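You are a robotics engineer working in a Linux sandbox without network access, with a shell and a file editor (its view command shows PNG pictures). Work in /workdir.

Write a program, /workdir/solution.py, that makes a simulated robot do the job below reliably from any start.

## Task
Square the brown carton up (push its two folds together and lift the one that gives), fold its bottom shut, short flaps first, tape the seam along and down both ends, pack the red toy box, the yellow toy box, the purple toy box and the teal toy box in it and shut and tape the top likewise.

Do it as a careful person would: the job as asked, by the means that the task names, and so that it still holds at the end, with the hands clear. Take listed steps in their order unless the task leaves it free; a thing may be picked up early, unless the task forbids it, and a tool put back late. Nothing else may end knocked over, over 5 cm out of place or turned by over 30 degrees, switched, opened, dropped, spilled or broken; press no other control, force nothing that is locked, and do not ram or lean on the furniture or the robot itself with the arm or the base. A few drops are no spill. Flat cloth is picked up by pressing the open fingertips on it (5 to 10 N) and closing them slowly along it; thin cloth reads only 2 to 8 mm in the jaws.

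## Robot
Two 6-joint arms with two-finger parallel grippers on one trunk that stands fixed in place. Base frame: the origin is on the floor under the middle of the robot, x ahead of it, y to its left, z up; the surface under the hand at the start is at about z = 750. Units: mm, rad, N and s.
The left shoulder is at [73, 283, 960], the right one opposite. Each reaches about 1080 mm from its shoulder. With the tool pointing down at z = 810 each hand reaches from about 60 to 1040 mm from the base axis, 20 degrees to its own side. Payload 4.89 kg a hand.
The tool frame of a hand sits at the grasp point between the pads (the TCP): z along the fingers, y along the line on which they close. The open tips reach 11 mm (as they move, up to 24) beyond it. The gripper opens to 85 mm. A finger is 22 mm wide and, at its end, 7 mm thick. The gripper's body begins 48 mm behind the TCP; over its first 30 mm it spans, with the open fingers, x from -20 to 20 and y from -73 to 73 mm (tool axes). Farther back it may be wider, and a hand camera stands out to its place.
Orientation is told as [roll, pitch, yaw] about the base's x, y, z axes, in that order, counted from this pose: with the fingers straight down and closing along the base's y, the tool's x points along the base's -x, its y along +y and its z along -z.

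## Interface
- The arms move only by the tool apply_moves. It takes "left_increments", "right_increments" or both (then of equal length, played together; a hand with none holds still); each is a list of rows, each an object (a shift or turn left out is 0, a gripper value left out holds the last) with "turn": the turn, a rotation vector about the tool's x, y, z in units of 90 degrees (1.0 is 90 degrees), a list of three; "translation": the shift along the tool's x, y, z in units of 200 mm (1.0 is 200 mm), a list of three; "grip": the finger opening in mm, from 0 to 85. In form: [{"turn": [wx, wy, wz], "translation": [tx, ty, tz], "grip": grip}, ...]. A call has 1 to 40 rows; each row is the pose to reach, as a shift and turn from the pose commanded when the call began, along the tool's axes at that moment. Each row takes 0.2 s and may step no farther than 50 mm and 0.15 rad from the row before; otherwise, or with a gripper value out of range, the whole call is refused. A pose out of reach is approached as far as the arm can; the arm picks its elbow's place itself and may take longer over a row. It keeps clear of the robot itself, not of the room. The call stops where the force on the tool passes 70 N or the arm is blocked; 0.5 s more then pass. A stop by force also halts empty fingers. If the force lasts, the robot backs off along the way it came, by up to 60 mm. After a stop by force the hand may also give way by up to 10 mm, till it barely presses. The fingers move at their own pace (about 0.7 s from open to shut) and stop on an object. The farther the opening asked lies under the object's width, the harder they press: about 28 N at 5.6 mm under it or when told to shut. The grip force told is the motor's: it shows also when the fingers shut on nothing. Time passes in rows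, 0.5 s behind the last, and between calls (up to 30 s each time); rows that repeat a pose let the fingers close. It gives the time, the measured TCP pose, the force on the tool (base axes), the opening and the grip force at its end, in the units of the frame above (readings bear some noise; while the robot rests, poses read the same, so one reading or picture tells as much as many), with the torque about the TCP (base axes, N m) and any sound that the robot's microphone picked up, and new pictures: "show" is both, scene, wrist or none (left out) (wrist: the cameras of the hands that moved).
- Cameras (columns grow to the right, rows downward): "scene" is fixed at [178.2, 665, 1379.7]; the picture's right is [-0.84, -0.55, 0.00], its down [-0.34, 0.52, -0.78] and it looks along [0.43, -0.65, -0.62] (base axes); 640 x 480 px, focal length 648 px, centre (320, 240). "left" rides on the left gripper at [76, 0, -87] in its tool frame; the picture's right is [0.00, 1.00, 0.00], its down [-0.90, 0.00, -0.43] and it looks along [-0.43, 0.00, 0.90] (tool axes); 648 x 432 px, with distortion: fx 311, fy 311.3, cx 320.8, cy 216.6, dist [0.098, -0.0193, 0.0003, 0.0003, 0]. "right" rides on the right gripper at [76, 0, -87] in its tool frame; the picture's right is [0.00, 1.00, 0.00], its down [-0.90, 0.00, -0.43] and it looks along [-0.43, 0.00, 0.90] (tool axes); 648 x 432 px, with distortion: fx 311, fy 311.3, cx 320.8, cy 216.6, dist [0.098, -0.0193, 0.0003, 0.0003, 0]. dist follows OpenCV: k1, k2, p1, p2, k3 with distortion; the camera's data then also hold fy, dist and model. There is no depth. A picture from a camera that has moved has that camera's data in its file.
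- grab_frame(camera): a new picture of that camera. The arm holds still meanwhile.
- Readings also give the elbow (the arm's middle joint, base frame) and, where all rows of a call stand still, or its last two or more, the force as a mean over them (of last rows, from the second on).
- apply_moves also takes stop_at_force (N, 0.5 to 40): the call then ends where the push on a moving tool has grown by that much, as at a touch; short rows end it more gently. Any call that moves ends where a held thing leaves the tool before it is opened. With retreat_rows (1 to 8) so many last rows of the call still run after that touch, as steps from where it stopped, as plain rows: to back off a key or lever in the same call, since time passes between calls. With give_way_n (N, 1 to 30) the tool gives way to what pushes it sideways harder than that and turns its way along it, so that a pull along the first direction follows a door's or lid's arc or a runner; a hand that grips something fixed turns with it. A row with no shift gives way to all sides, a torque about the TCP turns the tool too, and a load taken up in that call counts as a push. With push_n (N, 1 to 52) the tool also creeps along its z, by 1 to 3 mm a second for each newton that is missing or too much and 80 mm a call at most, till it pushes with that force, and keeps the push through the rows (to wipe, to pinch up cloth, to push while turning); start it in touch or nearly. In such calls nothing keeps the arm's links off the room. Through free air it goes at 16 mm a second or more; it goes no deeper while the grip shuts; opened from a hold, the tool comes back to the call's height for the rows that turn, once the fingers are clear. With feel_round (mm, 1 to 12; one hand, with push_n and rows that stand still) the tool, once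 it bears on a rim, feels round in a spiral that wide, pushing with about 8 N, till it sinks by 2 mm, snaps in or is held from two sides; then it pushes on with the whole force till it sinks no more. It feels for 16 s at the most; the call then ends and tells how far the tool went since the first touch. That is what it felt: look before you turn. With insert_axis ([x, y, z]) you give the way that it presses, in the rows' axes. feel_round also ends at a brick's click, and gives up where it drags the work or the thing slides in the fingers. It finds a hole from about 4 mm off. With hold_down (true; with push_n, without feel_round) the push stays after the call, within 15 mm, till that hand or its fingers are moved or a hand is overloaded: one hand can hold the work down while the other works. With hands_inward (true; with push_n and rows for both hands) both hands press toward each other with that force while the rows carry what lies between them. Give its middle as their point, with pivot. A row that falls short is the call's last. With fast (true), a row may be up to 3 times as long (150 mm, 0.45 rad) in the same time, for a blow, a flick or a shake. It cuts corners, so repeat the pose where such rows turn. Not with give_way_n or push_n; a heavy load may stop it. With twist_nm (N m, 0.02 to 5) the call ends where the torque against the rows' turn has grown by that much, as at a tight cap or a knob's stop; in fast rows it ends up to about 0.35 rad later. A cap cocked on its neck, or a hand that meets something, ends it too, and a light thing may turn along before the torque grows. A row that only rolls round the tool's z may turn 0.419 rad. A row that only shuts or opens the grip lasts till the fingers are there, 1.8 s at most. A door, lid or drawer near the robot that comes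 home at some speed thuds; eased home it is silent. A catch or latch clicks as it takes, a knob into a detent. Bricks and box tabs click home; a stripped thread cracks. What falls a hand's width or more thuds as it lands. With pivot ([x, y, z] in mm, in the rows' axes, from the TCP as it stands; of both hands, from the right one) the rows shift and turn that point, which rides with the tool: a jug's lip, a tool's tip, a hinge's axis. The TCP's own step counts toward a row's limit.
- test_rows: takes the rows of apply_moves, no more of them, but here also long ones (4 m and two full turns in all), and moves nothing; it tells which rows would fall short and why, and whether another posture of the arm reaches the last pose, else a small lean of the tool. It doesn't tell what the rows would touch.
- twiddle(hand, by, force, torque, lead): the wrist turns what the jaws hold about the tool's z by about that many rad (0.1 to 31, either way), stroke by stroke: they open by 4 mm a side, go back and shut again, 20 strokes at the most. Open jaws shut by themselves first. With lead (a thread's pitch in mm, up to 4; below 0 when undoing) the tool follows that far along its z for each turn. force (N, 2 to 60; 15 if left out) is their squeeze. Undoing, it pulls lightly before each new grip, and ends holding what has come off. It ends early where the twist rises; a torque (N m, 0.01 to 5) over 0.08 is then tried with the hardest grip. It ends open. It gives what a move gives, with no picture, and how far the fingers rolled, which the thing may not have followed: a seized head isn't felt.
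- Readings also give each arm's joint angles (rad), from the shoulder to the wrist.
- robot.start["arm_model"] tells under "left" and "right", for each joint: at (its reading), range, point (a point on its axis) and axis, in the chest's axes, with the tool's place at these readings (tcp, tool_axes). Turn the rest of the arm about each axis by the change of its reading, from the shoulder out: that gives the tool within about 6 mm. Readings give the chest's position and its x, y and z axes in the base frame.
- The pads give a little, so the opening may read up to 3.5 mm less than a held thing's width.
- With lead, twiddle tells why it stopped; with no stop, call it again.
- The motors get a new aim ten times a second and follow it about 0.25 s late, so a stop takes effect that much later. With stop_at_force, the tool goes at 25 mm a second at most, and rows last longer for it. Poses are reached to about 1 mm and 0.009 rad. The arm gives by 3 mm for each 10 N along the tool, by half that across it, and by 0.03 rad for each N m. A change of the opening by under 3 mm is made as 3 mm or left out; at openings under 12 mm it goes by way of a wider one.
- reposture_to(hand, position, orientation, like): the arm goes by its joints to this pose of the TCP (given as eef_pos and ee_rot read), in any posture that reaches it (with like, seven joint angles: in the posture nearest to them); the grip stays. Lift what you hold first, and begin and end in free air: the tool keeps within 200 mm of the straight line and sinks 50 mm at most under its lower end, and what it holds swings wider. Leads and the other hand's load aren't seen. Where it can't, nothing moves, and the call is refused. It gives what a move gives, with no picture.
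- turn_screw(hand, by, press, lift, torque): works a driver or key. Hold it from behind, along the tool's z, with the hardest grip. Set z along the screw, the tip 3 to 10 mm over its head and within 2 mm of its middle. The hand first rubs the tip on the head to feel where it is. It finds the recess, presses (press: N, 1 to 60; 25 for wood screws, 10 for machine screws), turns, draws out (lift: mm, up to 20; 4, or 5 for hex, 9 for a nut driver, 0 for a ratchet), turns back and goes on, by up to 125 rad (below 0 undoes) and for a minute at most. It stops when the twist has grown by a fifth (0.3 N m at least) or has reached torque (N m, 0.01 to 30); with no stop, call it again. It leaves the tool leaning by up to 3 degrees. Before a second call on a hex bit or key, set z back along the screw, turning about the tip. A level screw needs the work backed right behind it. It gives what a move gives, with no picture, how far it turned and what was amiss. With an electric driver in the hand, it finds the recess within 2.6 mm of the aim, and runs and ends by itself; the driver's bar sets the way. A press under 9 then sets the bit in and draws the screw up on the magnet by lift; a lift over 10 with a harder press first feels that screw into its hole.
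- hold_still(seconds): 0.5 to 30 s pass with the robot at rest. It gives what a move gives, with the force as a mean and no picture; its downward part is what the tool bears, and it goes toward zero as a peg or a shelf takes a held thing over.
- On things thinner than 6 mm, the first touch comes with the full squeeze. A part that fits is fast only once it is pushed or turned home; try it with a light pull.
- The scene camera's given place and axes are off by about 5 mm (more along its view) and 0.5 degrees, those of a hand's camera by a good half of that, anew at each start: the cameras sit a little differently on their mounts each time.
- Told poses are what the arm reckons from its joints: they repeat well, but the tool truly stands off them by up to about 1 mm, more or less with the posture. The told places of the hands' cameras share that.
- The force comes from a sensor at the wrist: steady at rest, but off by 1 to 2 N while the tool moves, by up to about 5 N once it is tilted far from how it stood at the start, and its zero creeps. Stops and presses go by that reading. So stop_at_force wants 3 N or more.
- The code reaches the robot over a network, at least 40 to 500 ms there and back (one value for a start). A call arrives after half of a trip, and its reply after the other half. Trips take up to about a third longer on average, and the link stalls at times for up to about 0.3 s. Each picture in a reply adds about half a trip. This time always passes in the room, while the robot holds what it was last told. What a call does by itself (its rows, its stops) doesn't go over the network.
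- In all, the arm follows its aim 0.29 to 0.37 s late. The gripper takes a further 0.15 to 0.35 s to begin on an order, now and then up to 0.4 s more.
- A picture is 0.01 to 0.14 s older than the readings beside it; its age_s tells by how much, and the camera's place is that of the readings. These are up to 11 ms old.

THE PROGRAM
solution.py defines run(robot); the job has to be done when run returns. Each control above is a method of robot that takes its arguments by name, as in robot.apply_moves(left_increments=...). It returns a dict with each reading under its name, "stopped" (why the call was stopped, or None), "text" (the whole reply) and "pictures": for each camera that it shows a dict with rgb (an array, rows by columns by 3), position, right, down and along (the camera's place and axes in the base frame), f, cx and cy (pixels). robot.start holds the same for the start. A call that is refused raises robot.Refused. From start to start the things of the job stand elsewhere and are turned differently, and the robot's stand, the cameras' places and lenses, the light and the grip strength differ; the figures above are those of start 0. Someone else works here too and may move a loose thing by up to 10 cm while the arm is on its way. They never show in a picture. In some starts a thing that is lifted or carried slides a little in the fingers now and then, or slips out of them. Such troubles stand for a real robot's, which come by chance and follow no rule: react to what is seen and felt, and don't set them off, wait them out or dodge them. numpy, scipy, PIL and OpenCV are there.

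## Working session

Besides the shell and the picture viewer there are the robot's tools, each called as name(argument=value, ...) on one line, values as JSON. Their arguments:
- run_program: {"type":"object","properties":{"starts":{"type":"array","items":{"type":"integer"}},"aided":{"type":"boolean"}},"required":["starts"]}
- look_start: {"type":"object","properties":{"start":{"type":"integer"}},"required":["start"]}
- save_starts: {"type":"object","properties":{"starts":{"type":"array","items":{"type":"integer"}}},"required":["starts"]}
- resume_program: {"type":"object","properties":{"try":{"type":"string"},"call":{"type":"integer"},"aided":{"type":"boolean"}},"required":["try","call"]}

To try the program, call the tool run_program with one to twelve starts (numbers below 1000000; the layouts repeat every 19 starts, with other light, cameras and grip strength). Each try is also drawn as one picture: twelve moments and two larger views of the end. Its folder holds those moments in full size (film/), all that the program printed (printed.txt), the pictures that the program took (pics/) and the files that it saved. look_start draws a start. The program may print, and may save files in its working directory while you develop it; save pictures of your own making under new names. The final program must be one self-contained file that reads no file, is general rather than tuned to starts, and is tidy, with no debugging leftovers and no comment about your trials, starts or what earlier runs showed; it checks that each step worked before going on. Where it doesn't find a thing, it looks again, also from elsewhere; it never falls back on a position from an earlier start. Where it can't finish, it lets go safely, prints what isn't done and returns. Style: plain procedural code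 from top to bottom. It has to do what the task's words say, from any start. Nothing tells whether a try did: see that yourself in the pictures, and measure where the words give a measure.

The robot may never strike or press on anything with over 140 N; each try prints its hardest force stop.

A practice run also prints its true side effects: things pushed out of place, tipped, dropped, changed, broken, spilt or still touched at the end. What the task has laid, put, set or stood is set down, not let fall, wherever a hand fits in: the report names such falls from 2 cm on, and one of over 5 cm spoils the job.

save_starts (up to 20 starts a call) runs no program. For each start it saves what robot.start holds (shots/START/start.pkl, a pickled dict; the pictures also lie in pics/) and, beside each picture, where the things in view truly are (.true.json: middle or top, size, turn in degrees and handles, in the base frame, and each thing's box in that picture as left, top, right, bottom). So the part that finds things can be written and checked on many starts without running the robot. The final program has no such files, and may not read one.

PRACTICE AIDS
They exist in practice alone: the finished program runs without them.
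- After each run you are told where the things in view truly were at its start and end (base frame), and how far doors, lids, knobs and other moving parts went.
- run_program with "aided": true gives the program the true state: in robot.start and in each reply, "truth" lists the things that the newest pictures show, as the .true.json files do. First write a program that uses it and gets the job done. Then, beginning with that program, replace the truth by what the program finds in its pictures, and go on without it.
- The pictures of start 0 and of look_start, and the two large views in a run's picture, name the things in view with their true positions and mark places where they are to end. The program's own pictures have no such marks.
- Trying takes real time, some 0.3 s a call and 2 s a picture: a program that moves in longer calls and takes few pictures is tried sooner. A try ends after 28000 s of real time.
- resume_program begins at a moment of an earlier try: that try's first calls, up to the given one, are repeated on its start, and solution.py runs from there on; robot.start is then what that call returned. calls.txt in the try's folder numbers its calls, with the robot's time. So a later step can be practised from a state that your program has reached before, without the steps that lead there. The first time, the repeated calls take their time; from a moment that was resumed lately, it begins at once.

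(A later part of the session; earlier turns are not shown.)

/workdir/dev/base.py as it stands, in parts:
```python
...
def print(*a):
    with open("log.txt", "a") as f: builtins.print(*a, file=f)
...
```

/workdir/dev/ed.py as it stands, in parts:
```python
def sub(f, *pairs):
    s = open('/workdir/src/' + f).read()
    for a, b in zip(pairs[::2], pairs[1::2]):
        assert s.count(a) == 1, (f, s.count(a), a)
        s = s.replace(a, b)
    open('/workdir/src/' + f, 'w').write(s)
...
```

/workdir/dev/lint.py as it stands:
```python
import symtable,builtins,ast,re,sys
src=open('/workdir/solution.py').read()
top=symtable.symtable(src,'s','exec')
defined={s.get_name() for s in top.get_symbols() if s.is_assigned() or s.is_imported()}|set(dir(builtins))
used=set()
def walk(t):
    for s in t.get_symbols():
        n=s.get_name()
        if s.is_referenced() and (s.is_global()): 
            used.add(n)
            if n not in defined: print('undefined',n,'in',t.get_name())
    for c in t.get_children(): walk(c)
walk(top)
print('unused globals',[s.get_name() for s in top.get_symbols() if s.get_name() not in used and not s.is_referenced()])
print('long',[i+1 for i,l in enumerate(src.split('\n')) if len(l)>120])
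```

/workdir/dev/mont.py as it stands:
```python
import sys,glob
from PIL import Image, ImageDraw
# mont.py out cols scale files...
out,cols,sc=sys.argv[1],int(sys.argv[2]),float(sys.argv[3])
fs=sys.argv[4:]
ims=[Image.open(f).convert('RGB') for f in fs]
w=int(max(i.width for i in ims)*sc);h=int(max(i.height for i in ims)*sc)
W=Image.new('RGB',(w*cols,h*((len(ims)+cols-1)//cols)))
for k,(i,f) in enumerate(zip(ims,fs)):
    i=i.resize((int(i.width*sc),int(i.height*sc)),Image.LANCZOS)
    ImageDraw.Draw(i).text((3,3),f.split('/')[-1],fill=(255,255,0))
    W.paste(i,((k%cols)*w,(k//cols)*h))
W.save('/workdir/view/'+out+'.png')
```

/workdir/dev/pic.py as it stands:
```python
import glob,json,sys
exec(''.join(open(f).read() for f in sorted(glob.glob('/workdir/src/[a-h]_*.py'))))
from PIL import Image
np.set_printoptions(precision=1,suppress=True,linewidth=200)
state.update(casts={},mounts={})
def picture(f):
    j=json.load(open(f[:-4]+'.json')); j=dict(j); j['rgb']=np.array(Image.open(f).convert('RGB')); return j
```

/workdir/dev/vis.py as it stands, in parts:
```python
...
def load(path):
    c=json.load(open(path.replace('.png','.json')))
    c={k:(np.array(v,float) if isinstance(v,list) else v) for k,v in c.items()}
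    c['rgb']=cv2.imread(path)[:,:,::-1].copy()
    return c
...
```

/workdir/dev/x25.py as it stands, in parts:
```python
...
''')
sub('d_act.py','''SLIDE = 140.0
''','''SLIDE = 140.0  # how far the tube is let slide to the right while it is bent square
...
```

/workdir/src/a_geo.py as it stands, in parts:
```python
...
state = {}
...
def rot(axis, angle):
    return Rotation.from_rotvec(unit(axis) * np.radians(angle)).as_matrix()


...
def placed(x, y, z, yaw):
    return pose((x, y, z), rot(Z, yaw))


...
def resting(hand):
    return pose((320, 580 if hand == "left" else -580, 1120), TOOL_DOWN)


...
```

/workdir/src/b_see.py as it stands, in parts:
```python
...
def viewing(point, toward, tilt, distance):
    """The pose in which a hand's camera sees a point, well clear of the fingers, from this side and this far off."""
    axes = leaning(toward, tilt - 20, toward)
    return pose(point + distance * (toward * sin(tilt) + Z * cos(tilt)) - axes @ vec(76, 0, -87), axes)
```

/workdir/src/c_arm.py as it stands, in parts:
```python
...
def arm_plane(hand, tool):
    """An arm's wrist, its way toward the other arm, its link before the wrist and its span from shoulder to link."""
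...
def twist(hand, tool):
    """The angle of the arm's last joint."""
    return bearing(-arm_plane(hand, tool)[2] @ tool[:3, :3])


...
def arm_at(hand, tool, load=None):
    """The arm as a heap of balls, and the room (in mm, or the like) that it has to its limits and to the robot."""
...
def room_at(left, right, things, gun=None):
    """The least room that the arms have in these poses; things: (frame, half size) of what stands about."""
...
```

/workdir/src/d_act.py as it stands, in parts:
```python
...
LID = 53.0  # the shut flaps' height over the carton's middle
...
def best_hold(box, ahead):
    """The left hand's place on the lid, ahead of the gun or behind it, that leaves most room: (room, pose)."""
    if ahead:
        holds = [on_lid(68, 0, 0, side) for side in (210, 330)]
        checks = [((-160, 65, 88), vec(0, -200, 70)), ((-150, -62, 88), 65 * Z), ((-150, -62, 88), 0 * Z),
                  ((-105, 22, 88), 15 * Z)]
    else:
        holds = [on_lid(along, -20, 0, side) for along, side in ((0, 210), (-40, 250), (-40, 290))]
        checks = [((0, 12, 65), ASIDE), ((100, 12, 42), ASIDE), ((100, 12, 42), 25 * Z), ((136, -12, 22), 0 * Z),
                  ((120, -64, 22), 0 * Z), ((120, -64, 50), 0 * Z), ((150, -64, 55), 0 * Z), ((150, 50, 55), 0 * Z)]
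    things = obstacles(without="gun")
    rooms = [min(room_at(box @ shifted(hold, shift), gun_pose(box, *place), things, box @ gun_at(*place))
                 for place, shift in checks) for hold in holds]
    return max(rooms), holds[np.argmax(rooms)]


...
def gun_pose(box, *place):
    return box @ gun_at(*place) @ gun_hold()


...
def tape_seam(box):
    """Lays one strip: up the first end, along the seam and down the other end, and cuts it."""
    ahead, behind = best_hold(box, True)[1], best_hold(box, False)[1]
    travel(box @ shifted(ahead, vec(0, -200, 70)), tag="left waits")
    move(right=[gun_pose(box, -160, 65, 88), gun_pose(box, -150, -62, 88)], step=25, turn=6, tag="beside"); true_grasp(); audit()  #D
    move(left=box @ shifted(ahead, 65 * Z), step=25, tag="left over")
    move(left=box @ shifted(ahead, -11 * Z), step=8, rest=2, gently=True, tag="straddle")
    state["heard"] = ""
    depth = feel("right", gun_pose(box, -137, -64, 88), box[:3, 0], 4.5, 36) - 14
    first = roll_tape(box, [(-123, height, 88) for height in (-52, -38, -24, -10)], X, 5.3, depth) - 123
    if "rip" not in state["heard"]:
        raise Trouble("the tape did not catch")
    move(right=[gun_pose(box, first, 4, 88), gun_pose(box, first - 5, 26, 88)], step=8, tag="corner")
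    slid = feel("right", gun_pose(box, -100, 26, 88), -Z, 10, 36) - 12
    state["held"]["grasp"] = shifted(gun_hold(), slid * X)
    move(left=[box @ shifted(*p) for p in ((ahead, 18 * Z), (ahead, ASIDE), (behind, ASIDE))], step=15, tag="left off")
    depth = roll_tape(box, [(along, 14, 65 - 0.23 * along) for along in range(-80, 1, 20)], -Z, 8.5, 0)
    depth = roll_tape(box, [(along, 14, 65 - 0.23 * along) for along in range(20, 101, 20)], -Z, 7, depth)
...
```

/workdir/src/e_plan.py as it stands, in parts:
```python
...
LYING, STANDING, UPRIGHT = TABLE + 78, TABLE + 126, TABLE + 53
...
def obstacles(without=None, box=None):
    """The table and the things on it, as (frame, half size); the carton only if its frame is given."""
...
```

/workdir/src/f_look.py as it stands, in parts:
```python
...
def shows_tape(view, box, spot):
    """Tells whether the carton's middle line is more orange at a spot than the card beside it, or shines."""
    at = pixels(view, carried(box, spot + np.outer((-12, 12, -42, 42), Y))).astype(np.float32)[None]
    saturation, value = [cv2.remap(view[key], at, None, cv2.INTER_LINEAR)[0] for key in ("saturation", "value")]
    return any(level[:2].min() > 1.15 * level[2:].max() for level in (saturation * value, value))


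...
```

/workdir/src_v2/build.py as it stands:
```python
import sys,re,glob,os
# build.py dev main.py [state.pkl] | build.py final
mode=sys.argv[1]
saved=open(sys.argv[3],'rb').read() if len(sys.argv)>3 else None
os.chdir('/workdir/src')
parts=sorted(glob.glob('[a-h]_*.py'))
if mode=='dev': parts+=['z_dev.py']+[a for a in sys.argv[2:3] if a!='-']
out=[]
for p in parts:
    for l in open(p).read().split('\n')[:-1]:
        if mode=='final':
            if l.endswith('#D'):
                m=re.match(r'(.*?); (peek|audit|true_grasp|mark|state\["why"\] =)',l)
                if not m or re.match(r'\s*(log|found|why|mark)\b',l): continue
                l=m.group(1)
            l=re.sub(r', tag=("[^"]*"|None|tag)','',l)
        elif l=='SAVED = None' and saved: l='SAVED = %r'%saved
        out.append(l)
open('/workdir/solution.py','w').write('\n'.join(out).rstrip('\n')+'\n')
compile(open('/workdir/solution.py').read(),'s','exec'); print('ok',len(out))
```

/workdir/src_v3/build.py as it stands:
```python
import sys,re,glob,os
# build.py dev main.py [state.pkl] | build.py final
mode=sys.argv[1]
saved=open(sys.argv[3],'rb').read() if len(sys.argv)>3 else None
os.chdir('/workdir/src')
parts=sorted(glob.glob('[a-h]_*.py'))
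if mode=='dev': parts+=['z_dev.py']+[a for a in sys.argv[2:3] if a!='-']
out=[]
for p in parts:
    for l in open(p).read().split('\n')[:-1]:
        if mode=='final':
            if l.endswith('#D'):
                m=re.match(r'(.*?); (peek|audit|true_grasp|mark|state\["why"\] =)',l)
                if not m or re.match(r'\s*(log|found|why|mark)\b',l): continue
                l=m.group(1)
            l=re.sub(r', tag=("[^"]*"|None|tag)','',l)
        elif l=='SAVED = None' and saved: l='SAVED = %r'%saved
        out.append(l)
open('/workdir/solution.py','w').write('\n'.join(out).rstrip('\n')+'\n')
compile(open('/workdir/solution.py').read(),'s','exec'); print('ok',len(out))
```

```bash
cd /workdir; f=runs/083_start208/log.txt; grep -n "TROUBLE" -B12 $f | tail -16 | cut -c1-250; grep -n "grasp" $f | cut -c1-200; grep -nE "felt" $f | cut -c1-60 | tr '\n' ';'; echo; grep -nE "mount|here|best" $f | tr '\n' ';'; echo; f=runs/083_start201/log.txt; grep -n "==== .*turn the carton over" -A32 $f | cut -c1-200
```

```text
165-#188 t405 to level | L 341,511,1225 F-1,0,-1 w0 | R 437,-475,1211 F-1,0,-0 w0 STOP row 14 (right hand): the held thing left the tool; [sync] TXT heard: thud, thud
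166:TROUBLE the tape gun slipped out of the fingers
--
456-      audit #562 box err [-1.2 -2.2  0. ] 0.4 bB=89 lB=89 rB=89 bW=90 lW=89 rW=89
457-#563 t1173 near | L 335,-28,812 F1,-1,-0 w0 | R 442,-289,812 F2,-0,2 w0
458-#564 t1175 squeeze | L 338,-35,813 e2/0.3 F-3,8,0 w0 | R 439,-283,812 e3/0.3 F4,-8,1 w0
459-#565 t1179 turn | L 520,-89,822 e3/0.5 F5,7,-3 w0 | R 386,-320,822 e2/0.4 F-4,-6,1 w0
460-#566 t1181 set down | L 520,-89,812 e3/0.2 F4,8,3 w0 | R 386,-320,812 e2/0.2 F-4,-7,4 w0
461-#567 t1182 loose | L 523,-83,812 F2,1,-0 w0 | R 383,-326,813 F-1,0,3 w0
462-#568 t1184 free | L 538,-58,862 F1,0,-1 w0 | R 368,-352,862 F0,1,2 w0
463-#569 t1189 look at carton | L 504,-8,1069 F1,-1,0 w85 | R 331,-328,1070 F-0,1,1 w85 TXT right hand out of reach, approached as far as the arm can: row 21 (row 21: the arm would meet the robot's body; short by 3.0 mm and 0.122 rad)
464-#570 t1190 look at carton | L 502,-7,1070 F0,-1,-0 w85 | R 331,-328,1070 F-1,2,2 w85 TXT right hand out of reach, approached as far as the arm can: row 1 (row 1: the arm would meet the robot's body; short by 3.0 mm and 0.105 rad)
465-#571 t1191 look at carton | L 502,-6,1070 F1,-1,0 w85 | R 330,-327,1070 F-1,2,1 w85 TXT right hand out of reach, approached as far as the arm can: row 1 (row 1: the arm would meet the robot's body; short by 3.0 mm and 0.105 rad)
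466-#572 t1192 look at carton | L 502,-6,1070 F0,-1,-0 w85 | R 330,-327,1070 F-0,1,2 w85 TXT right hand out of reach, approached as far as the arm can: row 1 (row 1: the arm would meet the robot's body; short by 2.0 mm and 0.087 rad)
467-#573 t1193 look at carton | L 501,-4,1069 F0,-0,-1 w85 | R 329,-327,1070 F-1,1,2 w85 TXT right hand out of reach, approached as far as the arm can: row 1 (row 1: the arm would meet the robot's body; short by 2.0 mm and 0.07 rad)
468:TROUBLE the right arm does not reach its way
200:      grasp 0.74 [43.7 -0.9  3.4]
547:      grasp 0.74 [41.6 -1.1  1. ]
36:      felt 11.4 at 12.8;38:      felt 11.7 at 7.6;131:      felt 5.4 at 11.5;138:      felt 6.5 at 12.5;210:      felt 4.3 at 19.7;220:      felt 10.0 at 18.4;248:      felt 5.3 at 10.0;271:      felt 6.7 at 20.3;351:      felt 9.9 at 22.9;379:      felt 9.1 at 23.7;407:      felt 8.6 at 23.9;435:      felt 9.8 at 25.3;494:      felt 5.8 at 13.5;501:      felt 5.6 at 14.0;557:      felt 4.1 at 17.7;566:      felt 10.3 at 20.0;593:      felt 5.5 at 11.8;617:      felt 7.1 at 21.8;
21:      mount left [1.  1.7 0.6];26:      mount right [0.9 0.6 0.1];31:      here -21;32:      best 25 [ 408.5 -195.9  750. ] -54;44:      here 21;77:      here 20;78:      best 34 [ 428.5 -181.9  828. ] -80;110:      here -41;111:      best 26 [ 448.5 -181.9  876. ] -120;156:      here 25;185:      here 25;291:      here -101;292:      best 34 [ 388.5 -161.9  876. ] -70;319:      here 29;336:      here 45;364:      here 45;392:      here 45;420:      here 45;453:      here -46;454:      best 26 [ 448.5 -201.9  803. ] -120;484:      here 25;519:      here 19;520:      best 26 [ 448.5 -201.9  803. ] -120;
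307:==== #356 t712 cpu60 turn the carton over
308-#357 t717 lookout | L 393,170,1155 F-1,0,-0 w85 | R 392,-400,1156 F1,-1,-2 w85
309-#361 t724 look at carton | L 476,33,1002 F-0,-2,1 w85 | R 538,-356,1003 F2,-0,-0 w85
310-      carton 0 0.95/700
311-      audit #363 box err [-2.4  1.3  0. ] -0.1 bB=90 lB=89 rB=89 bW=89 lW=90 rW=90
312-      here 45
313-#364 t729 look down | L 428,92,1069 F-1,-0,-1 w85 | R 320,-580,1120 F1,0,-1 w85
314-      found red 0.98 448,96,91 err 1.9,1.8,-0.8
315-#367 t737 over toy | L 469,97,939 F-0,-0,-0 w72
316-#368 t742 near toy | L 468,97,845 F-0,-0,-0 w72
317-      found red 0.98 447,94,92 err 1.3,0.5,-0.4
318-#371 t747 down | L 468,97,775 F-1,-1,-0 w72
319-#372 t749 shut | L 469,96,775 F-1,-0,0 w52
320-#373 t750 lift | L 468,97,805 F-0,-0,-1 w52
321-#376 t762 to carton | L 422,-147,1021 F-1,-0,-1 w52
322-      in hand 0.84
323-#378 t764 over carton | L 556,-125,1020 F-1,-0,-1 w52
324-      audit #381 box err [-2.4  1.3  0. ] -0.1 bB=90 fB=89 lB=89 rB=89 bW=89 lW=90 rW=90
325-#383 t775 in | L 555,-120,801 F-0,-0,-1 w51
326-#384 t776 free | L 555,-120,801 F-0,-0,-1 w51
327-      felt 8.8 at 23.2
328-#395 t792 open | L 555,-120,782 e4/0.4 F-1,-0,-0 w62
329-#396 t796 out | L 554,-120,976 F-0,-0,-1 w62
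330-#398 t803 look at carton | L 476,33,1002 F-0,-2,1 w85 | R 538,-356,1002 F2,-0,1 w85
331-      carton 0 0.95/699
332-      audit #400 box err [-2.8  1.3  0. ] -0.1 bB=89 fB=89 lB=89 rB=89 bW=89 lW=90 rW=90
333-#401 t808 look down | L 592,-125,1094 F-2,0,-2 w85 | R 320,-580,1120 F1,-0,-2 w85
334-      inside 2893
335-==== #402 t808 cpu64 pack the red toy box
336-#403 t812 lookout | L 392,170,1154 F-1,-0,-1 w85 | R 392,-399,1156 F0,-0,-1 w85
337-#407 t819 look at carton | L 475,34,1002 F-0,-1,1 w85 | R 538,-355,1003 F2,0,1 w85
338-      carton 0 0.95/696
339-      audit #409 box err [-2.3  1.4  0. ] -0.0 bB=89 lB=89 rB=89 bW=89 lW=90 rW=90
```

```bash
cd /workdir; cat dev/tv.py | head -20; cat > dev/tabs.py <<'E'
import glob,pickle,sys,re
exec(''.join(open(f).read() for f in sorted(glob.glob('/workdir/src/[a-h]_*.py'))))
rows=[]
for d in sorted(sum([glob.glob('/workdir/runs/%s*'%p) for p in sys.argv[1:]],[])):
    for f in sorted(glob.glob(d+'/tape_*.pkl'),key=lambda f:int(re.findall(r'\d+',f)[-1])):
        box,lid,views=pickle.load(open(f,'rb'))
        if box[2,3]!=STANDING or min(lid)<75: continue
        L=[]
        for view,out in zip(views,(-X,X)):
            n=8
            while n<100 and shows_tape(view,box,112*out+(LID-n)*Z): n+=1
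            L.append(n)
        log=open(d+'/log.txt').read()
        c=re.search(r'corner .*\n.*free .*\n(?:.*\n)*?      felt [\d.]+ at ([\d.]+)',log)
        g=re.search(r'grasp [\d.]+ (\[.*?\])',log)
        rows.append((L[0],L[1],d.split('/')[-1],c and c[1],g and g[1]))
for r in sorted(rows)[:14]+sorted(rows)[-8:]: print(*r)
a=np.array([r[:2] for r in rows]); print(len(a),np.percentile(a,[0,10,50,90,100],axis=0))
E
python3 dev/tabs.py 075 078 079 081 083; python3 dev/mont.py out 2 0.8 runs/082_start201/pics/332_left.png runs/082_start201/pics/352_left.png
```

```text
from pic import *
import pickle
# tv.py run-prefix : the last tape checks (bottom, top) and the last packing look of each run
rows=[]
def rgb(view):
    im=cv2.cvtColor(np.dstack([view['hue']%360,view['saturation'],view['value']/1.35]).astype(np.float32),cv2.COLOR_HSV2RGB); return (im.clip(0,1)*255).astype(np.uint8)
def crop(view,p,w=300,h=240):
    c=pixels(view,np.array([p]))[0]; return cv2.resize(cv2.getRectSubPix(rgb(view),(w,h),tuple(map(float,c))),(150,120),interpolation=cv2.INTER_AREA)
num=lambda s:int(s.split('_')[-1][:-4])
for d in sorted(glob.glob('/workdir/runs/%s_*'%sys.argv[1])):
    last={}
    for f in sorted(glob.glob(d+'/tape_*.pkl'),key=num):
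        _,_,(box,lid,views)=pickle.load(open(f,'rb')); last[box[2,3]]=[crop(v,box[:3,3]+30*Z) for v in views]
    row=sum([last.get(h,[np.zeros((120,150,3),np.uint8)]*2) for h in (STANDING,UPRIGHT)],[])
    fs=sorted(glob.glob(d+'/pack_*.pkl'),key=num)
    if fs: _,_,(c,box,view)=pickle.load(open(fs[-1],'rb')); row.insert(2,crop(view,box[:3,3]))
    else: row.insert(2,row[0]*0)
    r=np.hstack(row); cv2.putText(r,d.split('start')[1],(2,14),0,0.55,(255,0,0),2); rows.append(r)
if len(rows)%2: rows.append(rows[0]*0)
Image.fromarray(np.vstack([np.hstack([rows[i],np.zeros((120,12,3),np.uint8),rows[i+1]]) for i in range(0,len(rows),2)])).save('/workdir/view/a.png')Traceback (most recent call last):
  File "/workdir/dev/tabs.py", line 7, in <module>
    if box[2,3]!=STANDING or min(lid)<75: continue
       ~~~^^^^^
KeyError: (2, 3)
```

View /workdir/view/out.png

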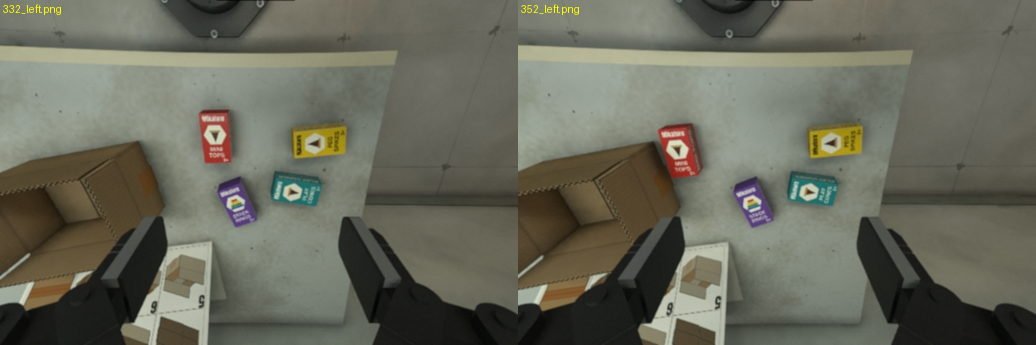

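```bash
cd /workdir; sed -i 's/box,lid,views=pickle/_,_,(box,lid,views)=pickle/' dev/tabs.py; python3 dev/tabs.py 075 078 079 081 083
```

```text
46 65 078_start56 22.0 [40.2 -2.2  0.6]
60 67 081_start136 19.3 [39.  -0.   2.3]
61 66 081_start174 20.5 [39.2 -1.1  1.1]
61 67 078_start62 20.7 [42.  -2.6  2.2]
61 67 081_start155 22.2 [39.6 -4.3 -0.2]
62 8 081_start80 19.4 [38.1 -3.2  4.1]
62 45 081_start111 18.9 [36.3  1.1  3. ]
62 64 075_start48 20.9 [41.  -1.3  0.2]
62 64 078_start53 20.7 [38.9 -2.3 -0.2]
62 64 081_start86 18.7 [40.6  0.7 -0.2]
62 66 075_start45 21.6 [40.4 -2.6  3.1]
62 66 075_start51 21.3 [41.9 -0.1  2.2]
62 69 079_start66 23.6 [40.5 -3.9  0.9]
63 62 075_start49 23.3 [41.3 -5.6  0.3]
66 64 079_start67 20.0 [40.9 -1.4  0.6]
66 67 078_start54 19.4 [40.6  0.2  0.9]
66 67 078_start58 19.6 [40.9 -0.2  1.2]
66 68 079_start79 15.9 [40.6 -3.1 -0.5]
66 70 075_start42 19.5 [42.2  1.2  3.2]
67 68 079_start70 22.1 [40.5 -4.7  6. ]
68 69 078_start52 17.2 [38.   0.1  0.3]
71 72 083_start208 18.4 [43.7 -0.9  3.4]
49 [[46.   8. ]
 [61.8 45.8]
 [64.  66. ]
 [66.  68.2]
 [71.  72. ]]
```

```bash
cd /workdir; grep -n "grasp" -A22 runs/078_start56/log.txt | cut -c1-150 | head -30; grep -n "grasp" -A20 runs/083_start208/log.txt | cut -c1-150 | head -24
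```

```text
135:      grasp 0.72 [40.2 -2.2  0.6]
136-      route 4 room 43 of 8 left waits
137-#166 t450 left waits | L 243,-137,1014 F2,0,4 w85
138-#167 t453 beside | R 537,-23,1079 F0,1,-2 w22
139-#168 t456 left over | L 416,-238,1010 F1,0,3 w85
140-#169 t460 straddle | L 416,-238,942 e9/0.8 F1,-0,20 w88
141-#170 t462 free | R 531,-34,1077 F-0,1,-3 w22
142-      felt 4.0 at 18.5
143-      [-123, -52, 88] d 4.5 F [-3.6  0.3 -0.2] w22.0
144-#176 t472 None | R 521,-51,1103 e2/1.7 F2,4,-4 w22 TXT heard: rip
145-      [-123, -38, 88] d 6.3 F [-3.6  0.4 -0.7] w22.0
146-      [-123, -24, 88] d 8.0 F [-4.8  0.5 -0.8] w22.0
147-#178 t476 None | R 520,-53,1130 e2/2.0 F2,5,-3 w22 TXT heard: rip
148-      [-123, -10, 88] d 8.4 F [-4.7  0.3 -0.4] w22.0
149-#179 t478 corner | R 521,-50,1167 F-0,1,-3 w22
150-#180 t480 free | R 511,-66,1167 F-0,1,-3 w22
151-#187 t491 None | R 512,-66,1148 e2/0.3 F0,2,5 w22 TXT heard: rip
152-      felt 12.4 at 22.0
153-#190 t497 left off | L 404,-231,964 F2,0,3 w85 STOP row 4 (left hand): the held thing left the tool; [sync]
154-#191 t501 left off | L 304,-94,975 F1,-0,4 w85
155-#192 t503 None | R 494,-98,1150 e4/0.5 F0,2,13 w22 TXT heard: rip
156-      [-80.0, 14.0, 83.0] d 0.0 F [-1.5 -0.2 16.3] w22.0
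157-#193 t505 None | R 476,-129,1150 F-0,1,1 w22 TXT heard: rip
--
418:      grasp 0.72 [40.9 -2.1  0.7]
419-#553 t1396 left waits | L 244,-138,942 F1,0,4 w85
420-#554 t1400 beside | R 536,-24,1006 F-0,0,-4 w22
421-#555 t1403 left over | L 417,-238,936 F1,1,3 w85
422-#556 t1408 straddle | L 418,-239,868 e8/0.6 F2,-0,19 w88
423-#557 t1409 free | R 530,-35,1004 F1,0,-4 w22
200:      grasp 0.74 [43.7 -0.9  3.4]
201-      gun in hand #227 [-4.   0.4 -0.5] [-97.8 -16.9   0.6] tilt 0.6 roller z -2.1 0
202-      route 4 room 44 of 8 left waits
203-#230 t497 left waits | L 243,-142,1014 F-1,-1,-0 w85
204-#231 t500 beside | R 539,-31,1078 F2,-1,-3 w22
205-      gun in hand #232 [-3.5  0.5 -0. ] [-97.1 -16.5   1.2] tilt 0.7 roller z -1.8 0
206-      audit #235 box err [-0.6 -0.8  0. ] -0.4 bB=37 fB=42 lB=86 rB=86 bW=90 lW=89 rW=89
207-#236 t504 left over | L 415,-243,1009 F-1,-2,0 w85
208-#237 t508 straddle | L 415,-244,942 e9/0.5 F-0,-3,16 w87
209-#238 t510 free | R 533,-41,1076 F1,-1,-3 w22
210-      felt 4.3 at 19.7
211-      [-123, -52, 88] d 5.7 F [-3.   0.3  0.4] w22.0
212-#245 t519 None | R 522,-59,1102 e2/1.7 F4,3,-4 w22 TXT heard: rip
213-      [-123, -38, 88] d 8.1 F [-4.6 -0.2 -0.3] w22.0
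214-      [-123, -24, 88] d 8.8 F [-4.9 -0.1  0.4] w22.4
215-#247 t522 None | R 522,-60,1130 e2/1.8 F4,3,-4 w22 TXT heard: rip
216-      [-123, -10, 88] d 9.1 F [-4.4  0.  -0.2] w22.4
217-#248 t524 corner | R 523,-58,1166 F1,0,-4 w22
218-#249 t526 free | R 514,-73,1166 F2,-1,-4 w22
219-#256 t536 None | R 514,-73,1150 e2/0.2 F2,-1,6 w22 TXT heard: rip
220-      felt 10.0 at 18.4
--
547:      grasp 0.74 [41.6 -1.1  1. ]
548-      gun in hand #673 [-4.5  0.6  0.1] [-98.2 -17.2   0.4] tilt 0.2 roller z -0.5 0
```

```bash
cd /workdir; cat > dev/fe.py <<'E'
import glob,re,numpy as np
rows=[]
for f in sorted(sum([glob.glob('runs/%s*/log.txt'%p) for p in ('075','078','079','081','083')],[])):
    L=open(f).read().split('\n')
    for i,l in enumerate(L):
        if '[-123, -52, 88]' in l:
            j=max(k for k in range(i) if 'felt' in L[k])
            felt,at=map(float,re.findall(r'[\d.]+',L[j]))
            rip0='rip' in L[j-1] and 'None' in L[j-1]; rip1=any('rip' in x for x in L[j:i])
            seq=[re.search(r'd (\S+) F \[\s*(\S+)',x).groups() for x in L[i:i+9] if '[-123,' in x]
            c=[x for x in L[i:i+16] if 'felt' in x]
            rows.append((felt,at,int(rip0),int(rip1),' '.join('%s/%s'%s for s in seq),c[0].split()[-1] if c else None,f.split('/')[1]))
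for r in sorted(rows):
    if not r[2] or float(r[4].split()[-1].split('/')[0])-(r[1]-14)>3.5: print(*r)
print(len(rows),sum(r[2] for r in rows),sum(r[3] or r[2] for r in rows))
E
python3 dev/fe.py
```

```text
3.9 16.6 0 0 2.6/-3.2 4.7/-4. 6.0/-4.9 6.5/-4. 18.9 081_start111
3.9 17.6 0 0 3.6/-3.9 5.0/-4.5 5.8/-4.4 6.7/-4.8 24.4 081_start155
3.9 18.3 0 1 4.3/-4. 5.6/-4.6 6.3/-5. 6.6/-5. 21.9 078_start60
3.9 18.6 0 1 4.6/-3.6 6.3/-4.3 7.3/-4.4 8.3/-4.9 20.7 078_start53
3.9 19.0 0 1 5.0/-4.2 6.2/-4.4 7.1/-4.9 7.5/-5.2 22.8 079_start117
3.9 19.3 0 0 5.3/-3.5 7.1/-4.5 7.9/-4.5 8.7/-4.4 19.6 078_start58
3.9 20.3 0 1 6.3/-3.5 8.1/-4.2 9.2/-4.5 10.0/-4.8 19.3 075_start40
3.9 20.3 0 1 6.3/-4.5 7.1/-4.4 8.0/-4.7 8.6/-4.8 18.8 078_start63
4.0 17.7 0 1 3.7/-3.5 5.5/-4.2 6.6/-4.5 7.4/-4.8 22.0 078_start57
4.0 18.4 0 0 4.4/-2.5 7.2/-4.5 8.0/-4.4 8.9/-4.6 18.7 081_start80
4.0 18.4 0 0 4.4/-3.4 6.3/-4. 7.6/-4.4 8.4/-4.8 21.8 078_start56
4.0 18.5 0 0 4.5/-3.6 6.3/-3.6 8.0/-4.8 8.4/-4.7 22.0 078_start56
4.0 18.9 0 0 4.9/-3.9 6.3/-4.1 7.5/-4.3 8.5/-4.8 21.3 079_start65
4.0 19.2 1 1 5.2/-3.5 7.0/-4.1 8.2/-4.3 9.2/-4.5 21.5 079_start66
4.0 19.6 0 0 5.6/-3.9 7.0/-4.2 8.1/-4.7 8.7/-5.3 17.2 078_start52
4.0 20.2 0 1 6.2/-3.9 7.6/-4.2 8.7/-4.6 9.4/-5. 22.1 079_start70
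4.0 20.3 0 1 6.3/-4.2 7.3/-4.1 8.6/-4.6 9.3/-4.3 23.6 079_start66
4.0 20.4 0 1 6.4/-3.5 8.2/-4.9 8.5/-4.8 9.1/-5. 21.3 075_start51
4.0 20.5 0 1 6.5/-3.8 8.0/-4.8 8.6/-4.8 9.0/-5.1 20.8 075_start44
4.0 21.5 0 0 7.5/-3.4 9.4/-4.4 10.3/-4.9 10.7/-4.8 23.2 075_start42
4.0 21.9 1 1 7.9/-3.7 9.4/-4.1 10.6/-4.3 11.7/-4.3 23.4 081_start71
4.0 22.2 0 0 8.2/-3.5 10.1/-3.5 11.8/-4.1 13.1/-4.6 18.3 079_start69
4.0 22.3 0 1 8.3/-4.3 9.4/-4. 10.7/-4.7 11.3/-4.3 26.3 078_start59
4.1 15.0 0 1 1.0/-3.8 2.5/-4.6 3.2/-4.3 4.2/-5.1 20.5 081_start174
4.1 16.1 0 0 2.1/-4.2 3.2/-4.2 4.3/-4.7 4.9/-5.1 19.3 081_start136
4.1 16.2 0 0 2.2/-3.4 4.1/-4.2 5.2/-4.6 5.9/-4.8 14.3 078_start58
4.1 16.6 0 0 2.6/-3.4 4.4/-4.8 5.0/-4.5 5.7/-4.8 22.4 081_start71
4.1 17.2 0 0 3.2/-3.3 5.2/-4.3 6.2/-4.9 6.6/-4.4 22.5 081_start136
4.1 17.7 1 0 3.7/-3.5 5.5/-3.8 6.9/-4.5 7.7/-4. 20.0 083_start208
4.1 18.2 0 1 4.2/-4.1 5.4/-4.7 6.1/-4.7 6.7/-4.9 19.4 075_start39
4.1 18.7 0 0 4.7/-3. 6.9/-4.3 8.0/-4. 9.2/-4.6 17.2 081_start64
4.1 19.5 0 0 5.5/-3.6 7.2/-3.8 8.7/-4.4 9.6/-4.7 19.4 075_start40
4.1 19.6 0 1 5.6/-3.6 7.4/-4.6 8.1/-5. 8.4/-5.2 20.4 079_start75
4.1 19.8 0 1 5.8/-3.8 7.3/-3.8 8.8/-4.8 9.3/-4.7 27.6 081_start149
4.1 21.1 0 0 7.1/-3.6 8.8/-4.1 10.0/-4.8 10.5/-4.1 22.4 079_start68
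4.1 22.1 0 0 8.1/-3.8 9.6/-4.2 10.7/-3.9 12.1/-4.6 22.2 075_start48
4.2 15.4 0 1 1.4/-4.3 2.4/-4.5 3.2/-4.4 4.2/-4.8 20.0 079_start67
4.2 15.5 0 0 1.5/-4. 2.8/-4. 4.2/-4.7 4.7/-4.8 20.2 079_start98
4.2 16.9 0 0 2.9/-2.9 5.2/-4.7 5.9/-4.7 6.5/-4.7 20.8 078_start61
4.2 17.0 0 0 3.0/-3.7 4.7/-4.6 5.4/-4.7 6.0/-5.5 21.9 081_start72
4.2 17.6 0 0 3.6/-3.7 5.2/-4.6 5.9/-4.7 6.5/-5. 22.4 075_start50
4.2 17.9 0 0 3.9/-3.8 5.4/-4.3 6.4/-4.9 6.9/-5. 19.0 078_start60
4.2 19.0 0 1 5.0/-4.3 6.0/-4. 7.3/-5.1 7.4/-5.3 21.2 075_start47
4.2 19.2 0 1 5.2/-4.1 6.3/-4.6 7.0/-5.3 7.0/-5.2 20.3 075_start42
4.2 19.4 0 1 5.4/-3.9 6.8/-5. 7.1/-4.9 7.5/-4.9 21.4 078_start53
4.2 19.5 0 1 5.5/-4.2 6.6/-4.1 7.8/-4.7 8.4/-5.4 19.4 078_start54
4.2 19.6 0 1 5.6/-3.7 7.2/-4.4 8.1/-4.7 8.7/-4.8 20.1 075_start46
4.2 19.8 0 1 5.8/-4.7 6.4/-5.2 6.5/-5. 6.9/-5.3 21.6 075_start45
4.2 20.2 0 1 6.2/-3.9 7.6/-4.2 8.7/-4.6 9.4/-3.9 21.0 075_start50
4.2 20.6 0 0 6.6/-3.3 8.7/-4.9 9.1/-4.4 10.0/-5. 18.5 078_start57
4.2 20.7 0 1 6.7/-4.2 7.8/-4.8 8.3/-4.9 8.7/-5.2 20.7 078_start55
4.2 21.0 0 0 7.0/-3.8 8.5/-4.9 8.9/-5.3 8.9/-5.1 19.5 075_start42
4.2 21.6 0 0 7.6/-3.3 9.6/-4.4 10.5/-4.9 10.9/-4.7 20.6 081_start130
4.2 23.9 1 0 9.9/-3.7 11.5/-4.1 12.7/-4.3 13.8/-4.2 18.1 083_start201
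4.3 17.6 0 0 3.6/-3.6 5.3/-3.9 6.8/-4.9 7.2/-4.1 18.6 079_start68
4.3 19.2 0 0 5.2/-3.9 6.6/-4.5 7.4/-4.6 8.1/-4.8 24.9 079_start92
4.3 19.4 0 0 5.4/-3.5 7.2/-4.1 8.3/-4.7 9.0/-4.7 19.9 079_start117
4.3 19.7 0 0 5.7/-3. 8.1/-4.6 8.8/-4.9 9.1/-4.4 18.4 083_start208
4.3 19.7 0 1 5.7/-3.8 7.2/-4.6 7.9/-4.4 8.8/-4.8 21.7 081_start89
4.3 24.7 0 1 10.7/-3.8 12.2/-4.7 12.8/-4.2 13.9/-5.1 17.8 079_start69
4.4 16.9 0 1 2.9/-4.2 4.0/-4.7 4.6/-4.9 5.0/-5. 18.6 075_start43
4.4 17.2 0 0 3.2/-2.8 5.7/-5. 6.0/-5.1 6.3/-5.4 19.7 081_start72
4.4 17.4 0 1 3.4/-4.4 4.3/-4.2 5.4/-4.9 5.8/-5.2 21.0 075_start43
4.4 18.5 0 1 4.5/-3.9 5.9/-4.7 6.5/-4.9 6.9/-5.2 22.2 081_start155
4.4 18.9 0 0 4.9/-3.9 6.3/-3.9 7.7/-4.9 8.0/-4.8 21.4 081_start64
4.4 19.0 0 1 5.0/-4.3 6.0/-5. 6.3/-4.7 6.9/-4.8 23.3 075_start49
4.4 19.8 0 0 5.8/-3.4 7.6/-4.5 8.4/-4.6 9.1/-5.2 20.1 079_start75
4.4 20.8 0 1 6.8/-4.2 7.9/-4.6 8.5/-4.8 9.0/-4.7 20.7 078_start62
4.4 20.9 0 1 6.9/-3.5 8.7/-4.3 9.7/-4.4 10.6/-5.3 20.9 075_start48
4.5 17.8 0 1 3.8/-4.3 4.8/-3.7 6.4/-5. 6.7/-5. 15.9 079_start79
4.5 19.3 1 0 5.3/-3.5 7.1/-4.4 8.0/-4.4 8.9/-4.5 20.3 078_start63
4.5 19.4 0 1 5.4/-4.1 6.7/-4.4 7.5/-4.7 8.1/-4.7 19.3 083_start201
4.5 21.1 0 0 7.1/-3.8 8.6/-4.3 9.6/-4.9 10.0/-4.7 19.4 081_start80
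4.7 20.8 0 0 6.8/-4.4 7.7/-4.5 8.5/-4.9 8.8/-4.5 18.7 081_start86
99 30 64
```

```bash
cd /workdir; grep -h "robot's body" runs/0[78]*/log.txt | cut -c1-130 | head -30; cat > dev/c208.py <<'E'
import glob,pickle,sys
exec(''.join(open(f).read() for f in sorted(glob.glob('/workdir/src/[a-h]_*.py'))))
log=lambda *a:print(*a)
np.set_printoptions(precision=0,suppress=True)
fs=sorted(glob.glob('/workdir/runs/083_start208/state_*.pkl'),key=lambda f:int(re.findall(r'\d+',f)[-1]))
s=pickle.load(open(fs[-3],'rb'))
state.update(s if isinstance(s,dict) else s[0]); state['barred']['right']=[]
box=placed(448.5,-201.9,803,-120)
for tilt in (54,46,38):
  for swing in (15,30,0,45):
    t=box@viewing(0*Z,rot(Z,-swing)@X,tilt,390)
    r=room_at(resting('left'),t,obstacles()); w=state['why']
    B=arm_at('right',t)[0][12:]
    d=np.hypot(B[:,0]+20,B[:,1])-B[:,3]-75
    print(tilt,swing,t[:3,3],round(r),w,'mast',d.min().round(),B[d.argmin()], 'wrist',arm_plane('right',t)[0], round(twist('right',t)))
E
python3 dev/c208.py; sed -n 469,474p runs/083_start208/log.txt | cut -c1-150
```

```text
#578 t1308 beside | L 340,53,1071 F-3,2,1 w0 | R 207,-253,1070 F1,1,0 w0 TXT right hand out of reach, approached as far as the arm
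#579 t1310 beside | L 354,43,1035 F-4,3,2 w0 | R 242,-279,1041 F2,2,0 w0 TXT right hand out of reach, approached as far as the arm
#580 t1312 beside | L 354,43,1018 F-3,3,2 w0 | R 242,-279,1041 F2,2,0 w0 TXT right hand out of reach, approached as far as the arm
#594 t1351 beside | L 341,54,1070 F-3,3,1 w0 | R 212,-255,1069 F2,1,0 w0 TXT right hand out of reach, approached as far as the arm
#595 t1353 beside | L 353,42,1035 F-4,2,1 w0 | R 240,-279,1043 F2,2,1 w0 TXT right hand out of reach, approached as far as the arm
#596 t1354 beside | L 353,42,1018 F-3,3,2 w0 | R 240,-279,1042 F2,1,1 w0 TXT right hand out of reach, approached as far as the arm
#610 t1395 beside | L 344,53,1070 F-2,3,1 w0 | R 214,-256,1069 F1,2,0 w0 TXT right hand out of reach, approached as far as the arm
#611 t1398 beside | L 352,42,1000 F-4,3,2 w0 | R 242,-279,1039 F2,2,-0 w0 TXT right hand out of reach, approached as far as the ar
#625 t1442 beside | L 344,52,1070 F-3,2,2 w0 | R 213,-256,1070 F2,1,-0 w0 TXT right hand out of reach, approached as far as the ar
#626 t1444 beside | L 353,43,1035 F-3,3,1 w0 | R 242,-278,1041 F2,2,0 w0 TXT right hand out of reach, approached as far as the arm
#627 t1446 beside | L 353,43,1018 F-4,2,1 w0 | R 242,-278,1041 F2,2,0 w0 TXT right hand out of reach, approached as far as the arm
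#641 t1490 beside | L 342,54,1070 F-3,3,0 w0 | R 212,-255,1070 F2,2,0 w0 TXT right hand out of reach, approached as far as the arm
#642 t1492 beside | L 353,43,1035 F-4,3,1 w0 | R 241,-279,1041 F2,2,1 w0 TXT right hand out of reach, approached as far as the arm
#643 t1493 beside | L 354,43,1018 F-4,2,1 w0 | R 241,-279,1041 F2,2,0 w0 TXT right hand out of reach, approached as far as the arm
#569 t1189 look at carton | L 504,-8,1069 F1,-1,0 w85 | R 331,-328,1070 F-0,1,1 w85 TXT right hand out of reach, approached as far
#570 t1190 look at carton | L 502,-7,1070 F0,-1,-0 w85 | R 331,-328,1070 F-1,2,2 w85 TXT right hand out of reach, approached as fa
#571 t1191 look at carton | L 502,-6,1070 F1,-1,0 w85 | R 330,-327,1070 F-1,2,1 w85 TXT right hand out of reach, approached as far
#572 t1192 look at carton | L 502,-6,1070 F0,-1,-0 w85 | R 330,-327,1070 F-0,1,2 w85 TXT right hand out of reach, approached as fa
#573 t1193 look at carton | L 501,-4,1069 F0,-0,-1 w85 | R 329,-327,1070 F-1,1,2 w85 TXT right hand out of reach, approached as fa
54 15 [ 304. -346. 1003.] -108 Rmast mast -108.0 [ -10.  -23. 1106.   58.] wrist [ 209. -442. 1203.] 121
54 30 [ 272. -304. 1003.] -119 Rmast mast -119.0 [-26.  12. 986.  58.] wrist [ 155. -371. 1203.] 93
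54 0 [ 347. -378. 1003.] -25 Rmast mast -25.0 [ -16. -108. 1263.   58.] wrist [ 279. -496. 1203.] 119
54 45 [ 252. -255. 1003.] -25 Rown mast 163.0 [  37. -284. 1149.   52.] wrist [ 121. -290. 1203.] 16
46 15 [ 325. -325. 1029.] 29 Rmast mast 29.0 [-142. -107. 1197.   58.] wrist [ 250. -400. 1247.] 83
46 30 [ 298. -289. 1029.] 15 Raxis mast 124.0 [-232. -144. 1143.   58.] wrist [ 206. -342. 1247.] 53
46 0 [ 361. -353. 1029.] 33 Rmast mast 33.0 [ -86. -153. 1279.   58.] wrist [ 308. -445. 1247.] 99
46 45 [ 280. -247. 1029.] 37 Raxis mast 176.0 [  88. -283. 1203.   52.] wrist [ 178. -274. 1247.] 9
38 15 [ 349. -302. 1051.] 52 Lmast mast 136.0 [-176. -219. 1275.   58.] wrist [ 296. -354. 1281.] 61
38 30 [ 326. -272. 1051.] 52 Lmast mast 201.0 [-225. -264. 1259.   58.] wrist [ 262. -310. 1281.] 36
38 0 [ 378. -324. 1051.] 52 Lmast mast 107.0 [-120. -218. 1309.   58.] wrist [ 341. -389. 1281.] 82
38 45 [ 312. -238. 1051.] 52 Lmast mast 191.0 [ 146. -272. 1251.   52.] wrist [ 240. -258. 1281.] 6
      peek #576 bB=89 fB=89 lB=89 rB=89 bW=90 lW=89 rW=89
#577 t1195  | L 511,-19,1070 F1,-1,-0 w85 | R 336,-332,1070 F-1,2,1 w85
#578 t1196  | R 326,-351,1108 F-0,1,1 w85
#579 t1198  | L 524,6,1107 F1,-1,-1 w85
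      route 1 room -23 of -24 None
#580 t1202  | L 319,580,1118 e3/0.4 F1,-0,1 w85 | R 320,-580,1121 F1,1,-0 w85
```

```bash
cd /workdir; cat > dev/x26.py <<'E'
from ed import *
sub('d_act.py',
'''((-150, -62, 88), 65 * Z), ((-150, -62, 88), 0 * Z),''','''((-150, -66, 88), 65 * Z), ((-150, -66, 88), 0 * Z),''',
'''gun_pose(box, -150, -62, 88)]''','''gun_pose(box, -150, -66, 88)]''',
'''gun_pose(box, -137, -64, 88), box[:3, 0], 4.5, 36) - 14''','''gun_pose(box, -137, -68, 88), box[:3, 0], 5, 38) - 14''',
'''for height in (-52, -38, -24, -10)]''','''for height in (-56, -41, -26, -10)]''')
E
cd dev; python3 x26.py; cd ../src; python3 build.py final; cd ..; python3 dev/lint.py; cp solution.py dev/final_v2.py; md5sum solution.py
```

```text
ok 1741
unused globals ['run']
long []
b3af9daf629b59795812f44030aa1bd5  solution.py
```

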